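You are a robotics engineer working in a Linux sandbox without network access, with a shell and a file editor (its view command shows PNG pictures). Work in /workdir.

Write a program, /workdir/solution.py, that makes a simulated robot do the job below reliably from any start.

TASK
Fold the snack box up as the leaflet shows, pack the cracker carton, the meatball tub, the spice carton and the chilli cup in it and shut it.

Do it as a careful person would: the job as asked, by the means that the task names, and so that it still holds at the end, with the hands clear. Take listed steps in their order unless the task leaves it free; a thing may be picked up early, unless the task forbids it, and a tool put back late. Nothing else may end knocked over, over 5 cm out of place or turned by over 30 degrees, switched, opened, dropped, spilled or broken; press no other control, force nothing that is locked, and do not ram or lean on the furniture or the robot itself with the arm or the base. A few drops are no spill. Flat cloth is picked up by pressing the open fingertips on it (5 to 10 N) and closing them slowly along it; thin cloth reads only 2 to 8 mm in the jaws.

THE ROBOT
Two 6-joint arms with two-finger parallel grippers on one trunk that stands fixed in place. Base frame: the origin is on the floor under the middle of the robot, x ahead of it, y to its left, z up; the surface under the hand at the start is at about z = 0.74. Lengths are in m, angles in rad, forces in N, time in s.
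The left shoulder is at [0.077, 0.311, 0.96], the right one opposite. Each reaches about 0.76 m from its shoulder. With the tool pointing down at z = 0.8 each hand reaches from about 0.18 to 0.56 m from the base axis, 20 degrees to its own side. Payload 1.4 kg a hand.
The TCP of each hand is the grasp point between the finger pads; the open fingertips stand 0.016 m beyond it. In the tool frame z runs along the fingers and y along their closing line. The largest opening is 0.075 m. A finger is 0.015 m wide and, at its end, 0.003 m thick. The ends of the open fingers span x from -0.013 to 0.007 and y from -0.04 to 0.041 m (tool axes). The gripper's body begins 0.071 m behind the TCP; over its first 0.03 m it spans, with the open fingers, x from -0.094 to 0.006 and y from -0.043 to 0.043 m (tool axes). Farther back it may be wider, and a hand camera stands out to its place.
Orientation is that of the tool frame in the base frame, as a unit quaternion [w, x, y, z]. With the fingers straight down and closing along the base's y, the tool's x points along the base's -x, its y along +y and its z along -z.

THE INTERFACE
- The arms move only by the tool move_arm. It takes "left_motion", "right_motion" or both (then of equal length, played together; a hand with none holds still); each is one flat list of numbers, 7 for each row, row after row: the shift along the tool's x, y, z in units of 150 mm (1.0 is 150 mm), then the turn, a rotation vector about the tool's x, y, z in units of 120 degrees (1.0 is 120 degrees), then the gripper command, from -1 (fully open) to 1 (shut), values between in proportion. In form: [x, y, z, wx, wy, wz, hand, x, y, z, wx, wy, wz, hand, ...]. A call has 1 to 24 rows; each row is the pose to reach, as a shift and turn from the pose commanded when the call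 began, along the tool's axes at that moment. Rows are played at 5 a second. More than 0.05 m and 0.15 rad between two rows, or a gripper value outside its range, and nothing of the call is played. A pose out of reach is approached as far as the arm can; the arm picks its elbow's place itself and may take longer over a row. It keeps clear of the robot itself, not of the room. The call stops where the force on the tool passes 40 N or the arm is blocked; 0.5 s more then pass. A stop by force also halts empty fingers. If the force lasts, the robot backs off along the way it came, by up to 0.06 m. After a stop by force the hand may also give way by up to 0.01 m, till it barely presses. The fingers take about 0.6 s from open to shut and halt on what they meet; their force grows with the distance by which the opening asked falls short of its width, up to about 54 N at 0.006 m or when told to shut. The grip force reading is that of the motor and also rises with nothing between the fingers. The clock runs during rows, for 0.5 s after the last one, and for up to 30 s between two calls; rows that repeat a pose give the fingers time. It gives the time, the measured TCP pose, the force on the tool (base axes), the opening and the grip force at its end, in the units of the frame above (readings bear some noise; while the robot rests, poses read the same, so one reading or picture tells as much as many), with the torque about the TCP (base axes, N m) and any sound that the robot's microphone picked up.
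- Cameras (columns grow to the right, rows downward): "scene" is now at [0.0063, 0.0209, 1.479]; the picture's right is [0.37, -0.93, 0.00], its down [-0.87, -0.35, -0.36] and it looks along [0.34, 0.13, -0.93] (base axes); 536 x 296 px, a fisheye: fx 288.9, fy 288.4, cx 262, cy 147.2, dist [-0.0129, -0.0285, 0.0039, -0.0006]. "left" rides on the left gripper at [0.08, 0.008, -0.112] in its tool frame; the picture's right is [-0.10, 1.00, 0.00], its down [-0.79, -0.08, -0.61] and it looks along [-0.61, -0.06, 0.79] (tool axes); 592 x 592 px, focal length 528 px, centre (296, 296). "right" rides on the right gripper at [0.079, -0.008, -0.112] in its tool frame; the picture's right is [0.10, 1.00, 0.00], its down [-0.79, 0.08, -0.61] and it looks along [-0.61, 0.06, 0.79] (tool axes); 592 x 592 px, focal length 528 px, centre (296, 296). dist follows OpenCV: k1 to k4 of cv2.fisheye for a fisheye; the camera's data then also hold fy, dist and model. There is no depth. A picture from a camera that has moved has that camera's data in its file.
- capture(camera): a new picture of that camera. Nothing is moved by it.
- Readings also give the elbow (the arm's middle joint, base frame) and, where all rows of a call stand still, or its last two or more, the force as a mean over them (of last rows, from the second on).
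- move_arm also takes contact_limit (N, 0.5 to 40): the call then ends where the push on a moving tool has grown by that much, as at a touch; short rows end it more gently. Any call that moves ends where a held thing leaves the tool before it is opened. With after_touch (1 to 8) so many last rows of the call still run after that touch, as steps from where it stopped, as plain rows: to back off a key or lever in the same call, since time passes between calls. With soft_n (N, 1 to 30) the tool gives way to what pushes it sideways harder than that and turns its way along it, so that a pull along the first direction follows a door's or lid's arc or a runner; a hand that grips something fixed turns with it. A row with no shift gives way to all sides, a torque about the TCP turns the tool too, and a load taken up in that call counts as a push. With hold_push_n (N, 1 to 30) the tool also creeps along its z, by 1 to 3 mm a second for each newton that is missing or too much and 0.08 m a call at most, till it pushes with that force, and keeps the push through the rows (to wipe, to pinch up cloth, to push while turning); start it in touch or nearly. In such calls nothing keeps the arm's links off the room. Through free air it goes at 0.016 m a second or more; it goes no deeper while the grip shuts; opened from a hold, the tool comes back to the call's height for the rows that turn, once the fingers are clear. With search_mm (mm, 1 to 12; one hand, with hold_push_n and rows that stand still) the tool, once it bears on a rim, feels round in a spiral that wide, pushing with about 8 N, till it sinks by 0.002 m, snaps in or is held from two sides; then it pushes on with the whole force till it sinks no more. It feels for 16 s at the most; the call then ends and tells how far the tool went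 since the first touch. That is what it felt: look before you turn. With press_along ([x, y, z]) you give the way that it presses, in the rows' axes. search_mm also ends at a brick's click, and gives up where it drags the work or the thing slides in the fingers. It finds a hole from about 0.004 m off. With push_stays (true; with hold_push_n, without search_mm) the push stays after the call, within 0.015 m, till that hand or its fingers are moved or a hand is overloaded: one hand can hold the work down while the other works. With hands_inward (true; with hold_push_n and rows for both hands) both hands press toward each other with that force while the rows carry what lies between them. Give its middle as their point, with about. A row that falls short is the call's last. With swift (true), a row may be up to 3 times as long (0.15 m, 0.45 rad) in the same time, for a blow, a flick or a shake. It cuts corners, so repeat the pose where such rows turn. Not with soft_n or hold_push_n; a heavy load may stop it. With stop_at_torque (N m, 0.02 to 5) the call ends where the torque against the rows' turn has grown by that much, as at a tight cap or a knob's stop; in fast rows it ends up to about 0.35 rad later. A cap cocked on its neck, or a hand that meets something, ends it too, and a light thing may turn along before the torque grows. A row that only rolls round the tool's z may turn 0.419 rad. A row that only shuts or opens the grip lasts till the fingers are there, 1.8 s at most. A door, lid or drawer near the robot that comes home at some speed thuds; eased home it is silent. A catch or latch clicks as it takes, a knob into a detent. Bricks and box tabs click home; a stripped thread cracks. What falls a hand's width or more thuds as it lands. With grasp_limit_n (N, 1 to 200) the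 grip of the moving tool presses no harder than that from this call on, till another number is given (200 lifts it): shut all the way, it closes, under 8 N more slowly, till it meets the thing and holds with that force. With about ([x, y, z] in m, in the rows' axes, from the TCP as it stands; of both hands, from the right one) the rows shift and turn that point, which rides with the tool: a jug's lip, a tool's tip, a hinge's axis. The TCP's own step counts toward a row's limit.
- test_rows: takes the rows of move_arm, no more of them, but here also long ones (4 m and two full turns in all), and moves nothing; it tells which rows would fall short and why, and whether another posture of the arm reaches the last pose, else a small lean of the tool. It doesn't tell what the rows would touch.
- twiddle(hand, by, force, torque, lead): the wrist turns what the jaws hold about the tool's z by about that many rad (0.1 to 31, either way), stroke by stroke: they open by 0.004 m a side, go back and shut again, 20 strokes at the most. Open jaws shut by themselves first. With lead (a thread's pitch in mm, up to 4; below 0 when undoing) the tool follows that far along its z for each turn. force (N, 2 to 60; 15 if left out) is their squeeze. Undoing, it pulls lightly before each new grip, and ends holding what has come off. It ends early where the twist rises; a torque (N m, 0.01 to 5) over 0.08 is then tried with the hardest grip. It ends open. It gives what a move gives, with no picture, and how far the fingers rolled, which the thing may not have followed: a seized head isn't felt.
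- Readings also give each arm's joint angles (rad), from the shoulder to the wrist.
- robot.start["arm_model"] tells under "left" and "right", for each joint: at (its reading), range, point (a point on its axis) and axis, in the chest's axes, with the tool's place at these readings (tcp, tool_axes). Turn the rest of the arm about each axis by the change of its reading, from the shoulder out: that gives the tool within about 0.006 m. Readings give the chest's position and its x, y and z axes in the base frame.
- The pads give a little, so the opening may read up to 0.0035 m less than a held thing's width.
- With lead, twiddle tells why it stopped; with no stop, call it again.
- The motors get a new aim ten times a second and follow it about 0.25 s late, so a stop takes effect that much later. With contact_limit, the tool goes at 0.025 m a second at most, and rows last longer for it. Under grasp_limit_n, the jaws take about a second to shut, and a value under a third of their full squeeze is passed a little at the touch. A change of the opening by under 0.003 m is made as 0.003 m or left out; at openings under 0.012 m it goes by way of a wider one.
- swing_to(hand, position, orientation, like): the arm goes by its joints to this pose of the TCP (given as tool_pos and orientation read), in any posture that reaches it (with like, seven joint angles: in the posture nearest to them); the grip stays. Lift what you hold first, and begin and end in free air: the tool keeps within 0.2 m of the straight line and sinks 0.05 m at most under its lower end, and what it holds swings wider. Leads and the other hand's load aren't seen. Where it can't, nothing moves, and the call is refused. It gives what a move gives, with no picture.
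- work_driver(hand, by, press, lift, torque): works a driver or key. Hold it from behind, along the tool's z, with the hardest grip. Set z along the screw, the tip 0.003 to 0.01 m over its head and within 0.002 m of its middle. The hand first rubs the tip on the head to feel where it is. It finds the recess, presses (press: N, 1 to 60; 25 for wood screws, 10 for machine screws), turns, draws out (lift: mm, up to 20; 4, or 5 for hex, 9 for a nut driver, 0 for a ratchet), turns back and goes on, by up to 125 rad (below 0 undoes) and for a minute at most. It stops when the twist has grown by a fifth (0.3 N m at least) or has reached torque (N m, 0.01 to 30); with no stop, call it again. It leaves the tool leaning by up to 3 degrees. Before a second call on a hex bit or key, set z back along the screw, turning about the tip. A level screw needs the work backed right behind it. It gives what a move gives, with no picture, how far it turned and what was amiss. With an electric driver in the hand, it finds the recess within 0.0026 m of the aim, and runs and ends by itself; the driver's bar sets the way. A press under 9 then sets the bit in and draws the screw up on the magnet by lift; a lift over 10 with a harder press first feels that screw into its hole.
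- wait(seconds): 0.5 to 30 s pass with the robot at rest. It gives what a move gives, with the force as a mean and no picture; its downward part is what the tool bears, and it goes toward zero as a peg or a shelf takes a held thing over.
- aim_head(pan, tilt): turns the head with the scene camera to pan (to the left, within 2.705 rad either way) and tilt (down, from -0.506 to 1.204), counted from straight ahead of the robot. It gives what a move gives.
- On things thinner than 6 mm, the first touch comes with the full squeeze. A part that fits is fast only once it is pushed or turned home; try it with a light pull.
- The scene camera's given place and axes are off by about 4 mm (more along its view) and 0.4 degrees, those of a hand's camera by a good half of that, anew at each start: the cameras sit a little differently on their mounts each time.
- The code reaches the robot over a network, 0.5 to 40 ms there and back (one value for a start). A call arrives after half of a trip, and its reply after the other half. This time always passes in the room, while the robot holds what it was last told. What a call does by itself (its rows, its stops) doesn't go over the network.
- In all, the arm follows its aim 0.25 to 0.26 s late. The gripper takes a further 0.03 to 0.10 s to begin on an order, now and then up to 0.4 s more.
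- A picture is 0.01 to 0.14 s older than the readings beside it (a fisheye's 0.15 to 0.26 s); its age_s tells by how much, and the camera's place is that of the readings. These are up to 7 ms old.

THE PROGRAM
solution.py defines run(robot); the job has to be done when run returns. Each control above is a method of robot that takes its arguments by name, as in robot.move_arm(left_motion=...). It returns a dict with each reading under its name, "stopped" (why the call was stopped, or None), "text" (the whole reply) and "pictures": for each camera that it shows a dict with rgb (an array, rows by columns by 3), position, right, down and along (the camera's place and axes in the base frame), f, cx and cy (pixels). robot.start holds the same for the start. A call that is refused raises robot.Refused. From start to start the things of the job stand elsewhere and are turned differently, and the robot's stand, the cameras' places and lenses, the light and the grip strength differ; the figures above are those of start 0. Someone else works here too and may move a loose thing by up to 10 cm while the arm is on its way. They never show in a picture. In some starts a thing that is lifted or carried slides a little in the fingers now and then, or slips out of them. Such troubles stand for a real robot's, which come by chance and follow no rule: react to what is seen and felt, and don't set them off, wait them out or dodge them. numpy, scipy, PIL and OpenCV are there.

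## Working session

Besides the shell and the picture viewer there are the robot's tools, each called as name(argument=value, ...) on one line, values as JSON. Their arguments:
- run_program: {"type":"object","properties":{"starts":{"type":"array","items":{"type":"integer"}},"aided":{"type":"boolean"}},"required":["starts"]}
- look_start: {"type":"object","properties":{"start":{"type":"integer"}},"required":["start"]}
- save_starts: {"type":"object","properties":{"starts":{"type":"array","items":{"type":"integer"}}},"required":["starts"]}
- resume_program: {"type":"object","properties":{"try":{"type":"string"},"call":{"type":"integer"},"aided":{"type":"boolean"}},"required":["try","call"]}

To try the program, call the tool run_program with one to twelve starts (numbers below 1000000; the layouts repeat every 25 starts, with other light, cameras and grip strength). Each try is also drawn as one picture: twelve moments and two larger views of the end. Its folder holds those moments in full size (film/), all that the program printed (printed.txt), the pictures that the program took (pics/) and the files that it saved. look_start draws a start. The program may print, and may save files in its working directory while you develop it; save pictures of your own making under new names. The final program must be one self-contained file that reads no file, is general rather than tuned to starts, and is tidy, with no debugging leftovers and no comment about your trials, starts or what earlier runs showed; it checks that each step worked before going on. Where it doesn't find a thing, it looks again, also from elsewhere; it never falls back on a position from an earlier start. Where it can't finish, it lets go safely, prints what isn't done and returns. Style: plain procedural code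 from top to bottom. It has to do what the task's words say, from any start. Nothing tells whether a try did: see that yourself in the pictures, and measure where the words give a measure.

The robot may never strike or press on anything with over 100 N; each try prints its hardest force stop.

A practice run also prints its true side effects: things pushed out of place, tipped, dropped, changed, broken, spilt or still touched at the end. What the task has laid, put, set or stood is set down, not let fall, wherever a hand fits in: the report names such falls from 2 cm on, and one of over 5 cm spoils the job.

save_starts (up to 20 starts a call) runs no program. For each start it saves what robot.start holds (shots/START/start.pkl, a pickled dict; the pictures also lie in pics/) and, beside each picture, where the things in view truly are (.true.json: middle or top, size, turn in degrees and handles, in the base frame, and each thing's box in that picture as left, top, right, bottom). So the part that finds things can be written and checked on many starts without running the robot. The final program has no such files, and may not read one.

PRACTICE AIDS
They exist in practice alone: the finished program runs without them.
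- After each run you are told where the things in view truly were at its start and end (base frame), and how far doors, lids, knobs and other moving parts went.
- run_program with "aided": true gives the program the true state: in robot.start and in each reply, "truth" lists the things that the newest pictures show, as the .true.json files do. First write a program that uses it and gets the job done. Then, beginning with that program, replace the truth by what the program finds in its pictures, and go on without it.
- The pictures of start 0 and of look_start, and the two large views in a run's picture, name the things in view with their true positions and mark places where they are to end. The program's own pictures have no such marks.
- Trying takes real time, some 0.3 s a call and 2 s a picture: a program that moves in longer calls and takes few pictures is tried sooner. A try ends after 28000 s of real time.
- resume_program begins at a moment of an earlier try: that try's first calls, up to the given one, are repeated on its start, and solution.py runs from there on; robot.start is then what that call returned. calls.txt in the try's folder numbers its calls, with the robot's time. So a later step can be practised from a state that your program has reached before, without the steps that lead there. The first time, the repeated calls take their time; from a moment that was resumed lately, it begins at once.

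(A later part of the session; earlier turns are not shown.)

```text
truly, at the end (base frame, m): snack box middle [0.378, -0.164, 0.741], turned -176.0 degrees; cracker carton middle [0.34, -0.203, 0.755], turned 94.0 degrees; snack box inside top [0.378, -0.166, 0.743], turned -176.0 degrees; meatball tub middle [0.415, -0.201, 0.756], turned 126.0 degrees; spice carton middle [0.415, -0.135, 0.754], turned 94.0 degrees; chilli cup middle [0.339, -0.139, 0.755], turned 142.0 degrees; snack box right back ear middle [0.32, -0.247, 0.766], turned to 89.5 degrees (shut 90.0, open 0.0)
truly, parts that move: snack box right front ear turns from 90 (shut) to 0 (open) degrees: -0 at the start, -14.7 to 114.6 on the way, 89.6 at the end; snack box right side turns from 90 (shut) to 0 (open) degrees: 0 at the start, 0 to 144 on the way, 90.4 at the end; snack box front wall turns from 90 (shut) to 0 (open) degrees: -0 at the start, -0.9 to 91.5 on the way, 89.4 at the end; snack box wall top turns from 90 (shut) to 0 (open) degrees: -0 at the start, -0.1 to 97.1 on the way, 87.3 at the end; snack box inner wall turns from 90 (shut) to 0 (open) degrees: 0 at the start, 0 to 110.5 on the way, 91.9 at the end; snack box right back ear turns from 90 (shut) to 0 (open) degrees: 0 at the start, -14.9 to 172 on the way, 89.5 at the end; snack box back wall turns from 90 (shut) to 0 (open) degrees: -0 at the start, -2.6 to 90.5 on the way, 87.6 at the end; snack box left front ear turns from 90 (shut) to 0 (open) degrees: -0 at the start, -10.3 to 115.8 on the way, 89.6 at the end
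Trying again: the fingertips did not catch the back ear
The box is folded, packed and shut.

start 116: the program ran to its end; ended at 1884 s after 905 calls; force stops 0; side effects: none; picture: runs/137_start116/film.png
truly, at the start (base frame, m): snack box middle [0.37, -0.137, 0.741], turned 173.0 degrees; cracker carton middle [0.556, 0.17, 0.761], turned -83.0 degrees; snack box inside top [0.369, -0.139, 0.743], turned 173.0 degrees; meatball tub middle [0.346, 0.206, 0.762], turned -83.0 degrees; spice carton middle [0.475, 0.221, 0.76], turned -83.0 degrees; chilli cup middle [0.419, 0.139, 0.761], turned -83.0 degrees; snack box front wall middle [0.382, -0.032, 0.741], turned to -0.0 degrees (shut 90.0, open 0.0); snack box right front ear middle [0.267, -0.017, 0.741], turned to -0.0 degrees (shut 90.0, open 0.0); snack box right side middle [0.254, -0.124, 0.741], turned to -0.0 degrees (shut 90.0, open 0.0); snack box wall top middle [0.385, -0.004, 0.741], turned to -0.0 degrees (shut 90.0, open 0.0); goods board middle [0.449, 0.183, 0.746], turned -83.0 degrees; snack box inner wall middle [0.388, 0.023, 0.741], turned to -0.0 degrees (shut 90.0, open 0.0); snack box back wall middle [0.358, -0.243, 0.741], turned to -0.0 degrees (shut 90.0, open 0.0); snack box right back ear middle [0.242, -0.229, 0.741], turned to 0.0 degrees (shut 90.0, open 0.0); snack box left front ear middle [0.497, -0.044, 0.741], turned to -0.0 degrees (shut 90.0, open 0.0); snack box left side middle [0.485, -0.15, 0.741], turned to 0.0 degrees (shut 90.0, open 0.0)
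truly, at the end (base frame, m): snack box middle [0.374, -0.145, 0.741], turned -176.0 degrees; cracker carton middle [0.339, -0.182, 0.755], turned -86.0 degrees; snack box inside top [0.374, -0.147, 0.743], turned -176.0 degrees; meatball tub middle [0.416, -0.184, 0.756], turned -131.0 degrees; spice carton middle [0.414, -0.12, 0.754], turned -176.0 degrees; chilli cup middle [0.335, -0.119, 0.755], turned -131.0 degrees; snack box right back ear middle [0.316, -0.228, 0.766], turned to 89.5 degrees (shut 90.0, open 0.0)
truly, parts that move: snack box front wall turns from 90 (shut) to 0 (open) degrees: -0 at the start, -0.1 to 90.7 on the way, 89.4 at the end; snack box right front ear turns from 90 (shut) to 0 (open) degrees: -0 at the start, -12 to 115.5 on the way, 89.6 at the end; snack box right side turns from 90 (shut) to 0 (open) degrees: -0 at the start, -0 to 142.6 on the way, 89.7 at the end; snack box wall top turns from 90 (shut) to 0 (open) degrees: -0 at the start, -0.1 to 96.4 on the way, 85.5 at the end; snack box inner wall turns from 90 (shut) to 0 (open) degrees: -0 at the start, -0 to 109.4 on the way, 93.6 at the end; snack box back wall turns from 90 (shut) to 0 (open) degrees: -0 at the start, -2.4 to 90.6 on the way, 87.6 at the end; snack box right back ear turns from 90 (shut) to 0 (open) degrees: 0 at the start, -12.2 to 172 on the way, 89.5 at the end; snack box left front ear turns from 90 (shut) to 0 (open) degrees: -0 at the start, -12.4 to 116.1 on the way, 89.6 at the end
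The box is folded, packed and shut.

start 117: the program ran to its end; ended at 2049 s after 974 calls; force stops 0; side effects: none; picture: runs/137_start117/film.png
truly, at the start (base frame, m): snack box middle [0.393, -0.135, 0.741], turned 160.0 degrees; cracker carton middle [0.394, 0.13, 0.761], turned 150.0 degrees; snack box inside top [0.392, -0.137, 0.743], turned 160.0 degrees; meatball tub middle [0.547, 0.278, 0.762], turned 150.0 degrees; spice carton middle [0.483, 0.165, 0.76], turned 150.0 degrees; chilli cup middle [0.45, 0.259, 0.761], turned 150.0 degrees; snack box right side middle [0.284, -0.095, 0.741], turned to -0.0 degrees (shut 90.0, open 0.0); snack box right front ear middle [0.321, 0.006, 0.741], turned to -0.0 degrees (shut 90.0, open 0.0); snack box right back ear middle [0.248, -0.194, 0.741], turned to 0.0 degrees (shut 90.0, open 0.0); snack box front wall middle [0.429, -0.035, 0.741], turned to -0.0 degrees (shut 90.0, open 0.0); snack box back wall middle [0.356, -0.235, 0.741], turned to -0.0 degrees (shut 90.0, open 0.0); snack box wall top middle [0.439, -0.009, 0.741], turned to -0.0 degrees (shut 90.0, open 0.0); snack box inner wall middle [0.448, 0.017, 0.741], turned to -0.0 degrees (shut 90.0, open 0.0); snack box left side middle [0.502, -0.175, 0.741], turned to 0.0 degrees (shut 90.0, open 0.0); snack box left front ear middle [0.539, -0.074, 0.741], turned to -0.0 degrees (shut 90.0, open 0.0); snack box right lid wing middle [0.221, -0.296, 0.741], turned to 0.0 degrees (shut 90.0, open 0.0)
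truly, at the end (base frame, m): snack box middle [0.374, -0.15, 0.741], turned -176.0 degrees; cracker carton middle [0.337, -0.189, 0.755], turned 94.0 degrees; snack box inside top [0.374, -0.152, 0.743], turned -176.0 degrees; meatball tub middle [0.413, -0.19, 0.756], turned 87.0 degrees; spice carton middle [0.413, -0.126, 0.754], turned 94.0 degrees; chilli cup middle [0.333, -0.122, 0.755], turned -33.0 degrees; snack box right back ear middle [0.315, -0.233, 0.766], turned to 89.6 degrees (shut 90.0, open 0.0); goods board middle [0.467, 0.209, 0.746], turned 150.0 degrees
truly, parts that move: snack box right side turns from 90 (shut) to 0 (open) degrees: -0 at the start, -0 to 143 on the way, 89.7 at the end; snack box right front ear turns from 90 (shut) to 0 (open) degrees: -0 at the start, -12.9 to 115 on the way, 89.6 at the end; snack box right back ear turns from 90 (shut) to 0 (open) degrees: 0 at the start, -13.1 to 172 on the way, 89.6 at the end; snack box front wall turns from 90 (shut) to 0 (open) degrees: -0 at the start, -0.5 to 90.6 on the way, 89.5 at the end; snack box back wall turns from 90 (shut) to 0 (open) degrees: -0 at the start, -2.2 to 90.5 on the way, 87.6 at the end; snack box wall top turns from 90 (shut) to 0 (open) degrees: -0 at the start, -0.1 to 97 on the way, 82.2 at the end; snack box inner wall turns from 90 (shut) to 0 (open) degrees: -0 at the start, -0 to 108.6 on the way, 96.9 at the end; snack box left side turns from 90 (shut) to 0 (open) degrees: 0 at the start, 0 to 142.7 on the way, 89.7 at the end
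Trying again: the left arm stopped: stopped in row 12 (left hand): the held thing left the tool; the commanded pose is now the measured one
The box is folded, packed and shut.

start 118: the program ran to its end; ended at 678 s after 330 calls; force stops 2, the hardest at 40 N; side effects: none; picture: runs/137_start118/film.png
truly, at the start (base frame, m): snack box middle [0.496, -0.228, 0.741], turned 167.0 degrees; cracker carton middle [0.488, 0.103, 0.761], turned 96.0 degrees; snack box inside top [0.495, -0.23, 0.743], turned 167.0 degrees; meatball tub middle [0.698, 0.064, 0.762], turned 96.0 degrees; spice carton middle [0.569, 0.051, 0.76], turned 96.0 degrees; chilli cup middle [0.626, 0.133, 0.761], turned 96.0 degrees; snack box right side middle [0.382, -0.203, 0.741], turned to 0.0 degrees (shut 90.0, open 0.0); snack box right front ear middle [0.406, -0.098, 0.741], turned to -0.0 degrees (shut 90.0, open 0.0); snack box right back ear middle [0.36, -0.307, 0.741], turned to 0.0 degrees (shut 90.0, open 0.0); snack box front wall middle [0.519, -0.125, 0.741], turned to -0.0 degrees (shut 90.0, open 0.0); snack box wall top middle [0.525, -0.098, 0.741], turned to -0.0 degrees (shut 90.0, open 0.0); snack box inner wall middle [0.531, -0.071, 0.741], turned to 0.0 degrees (shut 90.0, open 0.0); snack box back wall middle [0.473, -0.332, 0.741], turned to -0.0 degrees (shut 90.0, open 0.0); snack box right lid wing middle [0.347, -0.411, 0.741], turned to 0.0 degrees (shut 90.0, open 0.0); snack box left side middle [0.609, -0.254, 0.741], turned to 0.0 degrees (shut 90.0, open 0.0); snack box left front ear middle [0.632, -0.149, 0.741], turned to -0.0 degrees (shut 90.0, open 0.0)
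truly, at the end (base frame, m): snack box middle [0.51, -0.243, 0.742], turned -173.0 degrees; cracker carton middle [0.488, 0.103, 0.761], turned 96.0 degrees; snack box inside top [0.51, -0.245, 0.743], turned -173.0 degrees; meatball tub middle [0.698, 0.064, 0.762], turned 96.0 degrees; spice carton middle [0.569, 0.051, 0.76], turned 96.0 degrees; chilli cup middle [0.626, 0.133, 0.761], turned 96.0 degrees; snack box right lid wing middle [0.43, -0.464, 0.742], turned to 0.1 degrees (shut 90.0, open 0.0); snack box right back ear middle [0.409, -0.362, 0.75], turned to 0.8 degrees (shut 90.0, open 0.0)
truly, parts that move: snack box right side turns from 90 (shut) to 0 (open) degrees: 0 at the start, 0 to 33.4 on the way, 18.5 at the end; snack box right front ear turns from 90 (shut) to 0 (open) degrees: -0 at the start, -0 to 1.2 on the way, 0.3 at the end; snack box right back ear turns from 90 (shut) to 0 (open) degrees: 0 at the start, -0.6 to 0.9 on the way, 0.8 at the end; snack box front wall turns from 90 (shut) to 0 (open) degrees: -0 at the start, -0 to 0.6 on the way, -0 at the end; snack box wall top turns from 90 (shut) to 0 (open) degrees: -0 at the start, -0 to 0.7 on the way, 0.6 at the end; snack box inner wall turns from 90 (shut) to 0 (open) degrees: 0 at the start, 0 to 0 on the way, 0 at the end; snack box back wall turns from 90 (shut) to 0 (open) degrees: -0 at the start, -1 to -0 on the way, 0 at the end; snack box right lid wing turns from 90 (shut) to 0 (open) degrees: 0 at the start, 0 to 0.1 on the way, 0.1 at the end
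Trying again: the jaws did not catch the near side
Trying again: the jaws did not catch the near side
Trying again: the right arm stopped: stopped in row 7 (right hand): the arm was blocked (hand on something outside); the commanded pose is now the measured one
Trying again: the right arm stopped: stopped in row 3 (right hand): the force on the tool passed its limit at 40 N (the readings are from after the stop); the commanded pose is now the measured one
Trying again: the right arm stopped: stopped in row 7 (right hand): the arm was blocked (hand on something outside); the commanded pose is now the measured one
Trying again: the right arm stopped: stopped in row 3 (right hand): the arm was blocked (hand on something outside); the commanded pose is now the measured one
Trying again: the right arm stopped: stopped in row 7 (right hand): the arm was blocked (hand on something outside); the commanded pose is now the measured one
Trying again: the right arm stopped: stopped in row 3 (right hand): the force on the tool passed its limit at 40 N (the readings are from after the stop); the commanded pose is now the measured one
Trying again: the right arm stopped: stopped in row 7 (right hand): the arm was blocked (hand on something outside); the commanded pose is now the measured one
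Stopped because the box could not be moved to where it can be worked on - not done: folding it up, packing the goods, shutting it

start 119: the program ran to its end; ended at 1870 s after 880 calls; force stops 0; side effects: none; picture: runs/137_start119/film.png
truly, at the start (base frame, m): snack box middle [0.282, -0.236, 0.741], turned 164.0 degrees; cracker carton middle [0.384, 0.095, 0.761], turned 100.0 degrees; snack box inside top [0.282, -0.238, 0.743], turned 164.0 degrees; meatball tub middle [0.596, 0.071, 0.762], turned 100.0 degrees; spice carton middle [0.468, 0.049, 0.76], turned 100.0 degrees; chilli cup middle [0.52, 0.134, 0.761], turned 100.0 degrees; snack box front wall middle [0.311, -0.134, 0.741], turned to -0.0 degrees (shut 90.0, open 0.0); snack box wall top middle [0.318, -0.107, 0.741], turned to -0.0 degrees (shut 90.0, open 0.0); snack box inner wall middle [0.326, -0.081, 0.741], turned to -0.0 degrees (shut 90.0, open 0.0); goods board middle [0.492, 0.088, 0.746], turned 100.0 degrees; snack box right front ear middle [0.199, -0.102, 0.741], turned to -0.0 degrees (shut 90.0, open 0.0); snack box left front ear middle [0.423, -0.164, 0.741], turned to -0.0 degrees (shut 90.0, open 0.0); snack box right side middle [0.17, -0.205, 0.741], turned to -0.0 degrees (shut 90.0, open 0.0); snack box left side middle [0.394, -0.268, 0.741], turned to 0.0 degrees (shut 90.0, open 0.0); snack box back wall middle [0.254, -0.339, 0.741], turned to -0.0 degrees (shut 90.0, open 0.0); snack box left back ear middle [0.366, -0.369, 0.741], turned to 0.0 degrees (shut 90.0, open 0.0)
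truly, at the end (base frame, m): snack box middle [0.366, -0.148, 0.741], turned -175.0 degrees; cracker carton middle [0.334, -0.188, 0.755], turned 96.0 degrees; snack box inside top [0.367, -0.15, 0.743], turned -175.0 degrees; meatball tub middle [0.406, -0.179, 0.756], turned 68.0 degrees; spice carton middle [0.406, -0.122, 0.754], turned 5.0 degrees; chilli cup middle [0.327, -0.122, 0.755], turned 53.0 degrees; snack box right back ear middle [0.31, -0.232, 0.766], turned to 89.6 degrees (shut 90.0, open 0.0)
truly, parts that move: snack box front wall turns from 90 (shut) to 0 (open) degrees: -0 at the start, -0.4 to 90.6 on the way, 89.4 at the end; snack box wall top turns from 90 (shut) to 0 (open) degrees: -0 at the start, -0.1 to 98.2 on the way, 84.1 at the end; snack box inner wall turns from 90 (shut) to 0 (open) degrees: -0 at the start, -0 to 108.3 on the way, 95 at the end; snack box right front ear turns from 90 (shut) to 0 (open) degrees: -0 at the start, -11.8 to 115.3 on the way, 89.6 at the end; snack box left front ear turns from 90 (shut) to 0 (open) degrees: -0 at the start, -11.9 to 115.9 on the way, 89.6 at the end; snack box right side turns from 90 (shut) to 0 (open) degrees: -0 at the start, -0 to 142.5 on the way, 89.7 at the end; snack box left side turns from 90 (shut) to 0 (open) degrees: 0 at the start, 0 to 142.8 on the way, 89.7 at the end; snack box back wall turns from 90 (shut) to 0 (open) degrees: -0 at the start, -1.8 to 90.5 on the way, 87.6 at the end
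The box is folded, packed and shut.

start 120: the program ran to its end; ended at 1974 s after 946 calls; force stops 0; side effects: none; picture: runs/137_start120/film.png
truly, at the start (base frame, m): snack box middle [0.371, -0.254, 0.741], turned -177.0 degrees; cracker carton middle [0.391, 0.023, 0.761], turned 166.0 degrees; snack box inside top [0.371, -0.256, 0.743], turned -177.0 degrees; meatball tub middle [0.5, 0.207, 0.762], turned 166.0 degrees; spice carton middle [0.468, 0.081, 0.76], turned 166.0 degrees; chilli cup middle [0.411, 0.163, 0.761], turned 166.0 degrees; snack box front wall middle [0.365, -0.148, 0.741], turned to -0.0 degrees (shut 90.0, open 0.0); snack box wall top middle [0.363, -0.12, 0.741], turned to -0.0 degrees (shut 90.0, open 0.0); snack box inner wall middle [0.362, -0.093, 0.741], turned to 0.0 degrees (shut 90.0, open 0.0); snack box right front ear middle [0.249, -0.153, 0.741], turned to -0.0 degrees (shut 90.0, open 0.0); goods board middle [0.441, 0.119, 0.746], turned 166.0 degrees; snack box left front ear middle [0.481, -0.14, 0.741], turned to -0.0 degrees (shut 90.0, open 0.0); snack box right side middle [0.255, -0.26, 0.741], turned to -0.0 degrees (shut 90.0, open 0.0); snack box left side middle [0.487, -0.248, 0.741], turned to 0.0 degrees (shut 90.0, open 0.0); snack box back wall middle [0.376, -0.36, 0.741], turned to -0.0 degrees (shut 90.0, open 0.0); snack box right back ear middle [0.26, -0.366, 0.741], turned to 0.0 degrees (shut 90.0, open 0.0)
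truly, at the end (base frame, m): snack box middle [0.379, -0.162, 0.741], turned -177.0 degrees; cracker carton middle [0.343, -0.2, 0.755], turned 93.0 degrees; snack box inside top [0.379, -0.164, 0.743], turned -177.0 degrees; meatball tub middle [0.419, -0.198, 0.756], turned 96.0 degrees; spice carton middle [0.419, -0.137, 0.754], turned 93.0 degrees; chilli cup middle [0.342, -0.136, 0.755], turned 116.0 degrees; snack box right back ear middle [0.318, -0.243, 0.766], turned to 89.5 degrees (shut 90.0, open 0.0)
truly, parts that move: snack box front wall turns from 90 (shut) to 0 (open) degrees: -0 at the start, -1 to 90.7 on the way, 89.4 at the end; snack box wall top turns from 90 (shut) to 0 (open) degrees: -0 at the start, -0.1 to 98.4 on the way, 85 at the end; snack box inner wall turns from 90 (shut) to 0 (open) degrees: 0 at the start, 0 to 108.3 on the way, 94.2 at the end; snack box right front ear turns from 90 (shut) to 0 (open) degrees: -0 at the start, -12.8 to 115.1 on the way, 89.6 at the end; snack box left front ear turns from 90 (shut) to 0 (open) degrees: -0 at the start, -12.3 to 115.8 on the way, 89.6 at the end; snack box right side turns from 90 (shut) to 0 (open) degrees: -0 at the start, -0 to 143.1 on the way, 89.7 at the end; snack box left side turns from 90 (shut) to 0 (open) degrees: 0 at the start, 0 to 142.9 on the way, 89.7 at the end; snack box back wall turns from 90 (shut) to 0 (open) degrees: -0 at the start, -1.8 to 90.5 on the way, 87.6 at the end
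The box is folded, packed and shut.

start 121: the program ran to its end; ended at 1932 s after 909 calls; force stops 0; side effects: none; picture: runs/137_start121/film.png
truly, at the start (base frame, m): snack box middle [0.438, -0.221, 0.741], turned 169.0 degrees; cracker carton middle [0.441, 0.056, 0.761], turned -162.0 degrees; meatball tub middle [0.434, 0.27, 0.762], turned -162.0 degrees; spice carton middle [0.475, 0.146, 0.76], turned -162.0 degrees; chilli cup middle [0.383, 0.185, 0.761], turned -162.0 degrees; snack box right front ear middle [0.346, -0.093, 0.741], turned to -0.0 degrees (shut 90.0, open 0.0); snack box right side middle [0.325, -0.198, 0.741], turned to -0.0 degrees (shut 90.0, open 0.0); snack box front wall middle [0.459, -0.117, 0.741], turned to -0.0 degrees (shut 90.0, open 0.0); snack box wall top middle [0.465, -0.09, 0.741], turned to -0.0 degrees (shut 90.0, open 0.0); snack box inner wall middle [0.47, -0.063, 0.741], turned to 0.0 degrees (shut 90.0, open 0.0); goods board middle [0.432, 0.164, 0.746], turned -162.0 degrees; snack box right back ear middle [0.304, -0.302, 0.741], turned to 0.0 degrees (shut 90.0, open 0.0); snack box back wall middle [0.417, -0.325, 0.741], turned to -0.0 degrees (shut 90.0, open 0.0); snack box left front ear middle [0.573, -0.139, 0.741], turned to -0.0 degrees (shut 90.0, open 0.0); snack box left side middle [0.552, -0.244, 0.741], turned to 0.0 degrees (shut 90.0, open 0.0); snack box right lid wing middle [0.293, -0.407, 0.741], turned to 0.0 degrees (shut 90.0, open 0.0)
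truly, at the end (base frame, m): snack box middle [0.418, -0.155, 0.741], turned -175.0 degrees; cracker carton middle [0.382, -0.194, 0.755], turned 95.0 degrees; meatball tub middle [0.455, -0.188, 0.756], turned 157.0 degrees; spice carton middle [0.456, -0.126, 0.754], turned 95.0 degrees; chilli cup middle [0.379, -0.129, 0.755], turned 122.0 degrees; goods board middle [0.432, 0.164, 0.746], turned -162.0 degrees
truly, parts that move: snack box right front ear turns from 90 (shut) to 0 (open) degrees: -0 at the start, -10.5 to 115 on the way, 89.6 at the end; snack box right side turns from 90 (shut) to 0 (open) degrees: -0 at the start, -0 to 141.8 on the way, 89.7 at the end; snack box front wall turns from 90 (shut) to 0 (open) degrees: -0 at the start, -2.4 to 90.6 on the way, 89.4 at the end; snack box wall top turns from 90 (shut) to 0 (open) degrees: -0 at the start, -0.6 to 96.7 on the way, 86.5 at the end; snack box inner wall turns from 90 (shut) to 0 (open) degrees: 0 at the start, -0.4 to 109 on the way, 92.7 at the end; snack box right back ear turns from 90 (shut) to 0 (open) degrees: 0 at the start, -10.6 to 172 on the way, 89.5 at the end; snack box back wall turns from 90 (shut) to 0 (open) degrees: -0 at the start, -2.4 to 90.6 on the way, 87.6 at the end; snack box left front ear turns from 90 (shut) to 0 (open) degrees: -0 at the start, -12.7 to 116 on the way, 89.6 at the end
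The box is folded, packed and shut.

start 122: the program ran to its end; ended at 1913 s after 870 calls; force stops 0; side effects: none; picture: runs/137_start122/film.png
truly, at the start (base frame, m): snack box middle [0.485, -0.117, 0.741], turned 167.0 degrees; cracker carton middle [0.507, 0.205, 0.761], turned 142.0 degrees; snack box inside top [0.485, -0.118, 0.743], turned 167.0 degrees; meatball tub middle [0.681, 0.329, 0.762], turned 142.0 degrees; spice carton middle [0.6, 0.227, 0.76], turned 142.0 degrees; chilli cup middle [0.582, 0.325, 0.761], turned 142.0 degrees; snack box right side middle [0.372, -0.091, 0.741], turned to 0.0 degrees (shut 90.0, open 0.0); snack box right front ear middle [0.396, 0.014, 0.741], turned to -0.0 degrees (shut 90.0, open 0.0); snack box right back ear middle [0.349, -0.194, 0.741], turned to 0.0 degrees (shut 90.0, open 0.0); snack box right lid wing middle [0.335, -0.298, 0.741], turned to 0.0 degrees (shut 90.0, open 0.0); snack box front wall middle [0.509, -0.013, 0.741], turned to -0.0 degrees (shut 90.0, open 0.0); snack box back wall middle [0.462, -0.22, 0.741], turned to -0.0 degrees (shut 90.0, open 0.0); snack box wall top middle [0.515, 0.014, 0.741], turned to -0.0 degrees (shut 90.0, open 0.0); snack box inner wall middle [0.522, 0.041, 0.741], turned to -0.0 degrees (shut 90.0, open 0.0); goods board middle [0.591, 0.272, 0.746], turned 142.0 degrees; snack box lid middle [0.439, -0.319, 0.741], turned to 0.0 degrees (shut 90.0, open 0.0)
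truly, at the end (base frame, m): snack box middle [0.447, -0.182, 0.741], turned 176.0 degrees; cracker carton middle [0.507, 0.205, 0.761], turned 142.0 degrees; snack box inside top [0.447, -0.184, 0.743], turned 176.0 degrees; meatball tub middle [0.681, 0.329, 0.762], turned 142.0 degrees; spice carton middle [0.6, 0.227, 0.76], turned 142.0 degrees; chilli cup middle [0.582, 0.325, 0.761], turned 142.0 degrees; snack box lid flap middle [0.434, -0.367, 0.929], turned to -0.5 degrees (shut 90.0, open 0.0); snack box right lid wing middle [0.338, -0.314, 0.847], turned to 46.0 degrees (shut 90.0, open 0.0); snack box lid middle [0.437, -0.332, 0.839], turned to 36.9 degrees (shut 90.0, open 0.0)
truly, parts that move: snack box right side turns from 90 (shut) to 0 (open) degrees: 0 at the start, 0 to 142.2 on the way, 89.2 at the end; snack box right front ear turns from 90 (shut) to 0 (open) degrees: -0 at the start, -11 to 115.1 on the way, 89.6 at the end; snack box right back ear turns from 90 (shut) to 0 (open) degrees: 0 at the start, -11.2 to 172 on the way, 91.1 at the end; snack box right lid wing turns from 90 (shut) to 0 (open) degrees: 0 at the start, 0 to 76.1 on the way, 46 at the end; snack box front wall turns from 90 (shut) to 0 (open) degrees: -0 at the start, -0.8 to 91 on the way, 89.4 at the end; snack box back wall turns from 90 (shut) to 0 (open) degrees: -0 at the start, -2.5 to 72.3 on the way, 32 at the end; snack box wall top turns from 90 (shut) to 0 (open) degrees: -0 at the start, -0.1 to 97.5 on the way, 88.6 at the end; snack box inner wall turns from 90 (shut) to 0 (open) degrees: -0 at the start, -0 to 108.3 on the way, 90.6 at the end
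Stopped because the near wing does not stay folded - not done: folding it up, packing the goods, shutting it

start 123: the program ran to its end; ended at 1859 s after 892 calls; force stops 0; side effects: none; picture: runs/137_start123/film.png
truly, at the start (base frame, m): snack box middle [0.412, -0.288, 0.741], turned 179.0 degrees; cracker carton middle [0.489, 0.187, 0.761], turned 2.0 degrees; snack box inside top [0.412, -0.289, 0.743], turned 179.0 degrees; meatball tub middle [0.436, -0.02, 0.762], turned 2.0 degrees; spice carton middle [0.432, 0.11, 0.76], turned 2.0 degrees; chilli cup middle [0.509, 0.048, 0.761], turned 2.0 degrees; snack box front wall middle [0.415, -0.182, 0.741], turned to -0.0 degrees (shut 90.0, open 0.0); snack box wall top middle [0.415, -0.154, 0.741], turned to -0.0 degrees (shut 90.0, open 0.0); snack box right front ear middle [0.299, -0.177, 0.741], turned to -0.0 degrees (shut 90.0, open 0.0); snack box inner wall middle [0.416, -0.126, 0.741], turned to 0.0 degrees (shut 90.0, open 0.0); snack box right side middle [0.296, -0.285, 0.741], turned to 0.0 degrees (shut 90.0, open 0.0); snack box left front ear middle [0.531, -0.183, 0.741], turned to -0.0 degrees (shut 90.0, open 0.0); snack box left side middle [0.528, -0.291, 0.741], turned to 0.0 degrees (shut 90.0, open 0.0); snack box back wall middle [0.409, -0.394, 0.741], turned to -0.0 degrees (shut 90.0, open 0.0); snack box right back ear middle [0.293, -0.391, 0.741], turned to 0.0 degrees (shut 90.0, open 0.0); snack box left back ear middle [0.525, -0.396, 0.741], turned to 0.0 degrees (shut 90.0, open 0.0)
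truly, at the end (base frame, m): snack box middle [0.374, -0.166, 0.741], turned -176.0 degrees; cracker carton middle [0.337, -0.204, 0.755], turned -85.0 degrees; snack box inside top [0.374, -0.167, 0.743], turned -176.0 degrees; meatball tub middle [0.413, -0.2, 0.756], turned -43.0 degrees; spice carton middle [0.413, -0.14, 0.754], turned 4.0 degrees; chilli cup middle [0.334, -0.142, 0.755], turned -76.0 degrees; snack box right back ear middle [0.316, -0.249, 0.766], turned to 89.4 degrees (shut 90.0, open 0.0)
truly, parts that move: snack box front wall turns from 90 (shut) to 0 (open) degrees: -0 at the start, -0 to 90.9 on the way, 89.4 at the end; snack box wall top turns from 90 (shut) to 0 (open) degrees: -0 at the start, -0.1 to 97.2 on the way, 90.4 at the end; snack box right front ear turns from 90 (shut) to 0 (open) degrees: -0 at the start, -12.8 to 115.7 on the way, 89.6 at the end; snack box inner wall turns from 90 (shut) to 0 (open) degrees: 0 at the start, 0 to 108.6 on the way, 88.8 at the end; snack box right side turns from 90 (shut) to 0 (open) degrees: 0 at the start, 0 to 142.9 on the way, 90.1 at the end; snack box left front ear turns from 90 (shut) to 0 (open) degrees: -0 at the start, -11.3 to 115.9 on the way, 89.6 at the end; snack box left side turns from 90 (shut) to 0 (open) degrees: 0 at the start, 0 to 142.4 on the way, 89.7 at the end; snack box back wall turns from 90 (shut) to 0 (open) degrees: -0 at the start, -1.9 to 90.5 on the way, 87.6 at the end
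The box is folded, packed and shut.
```

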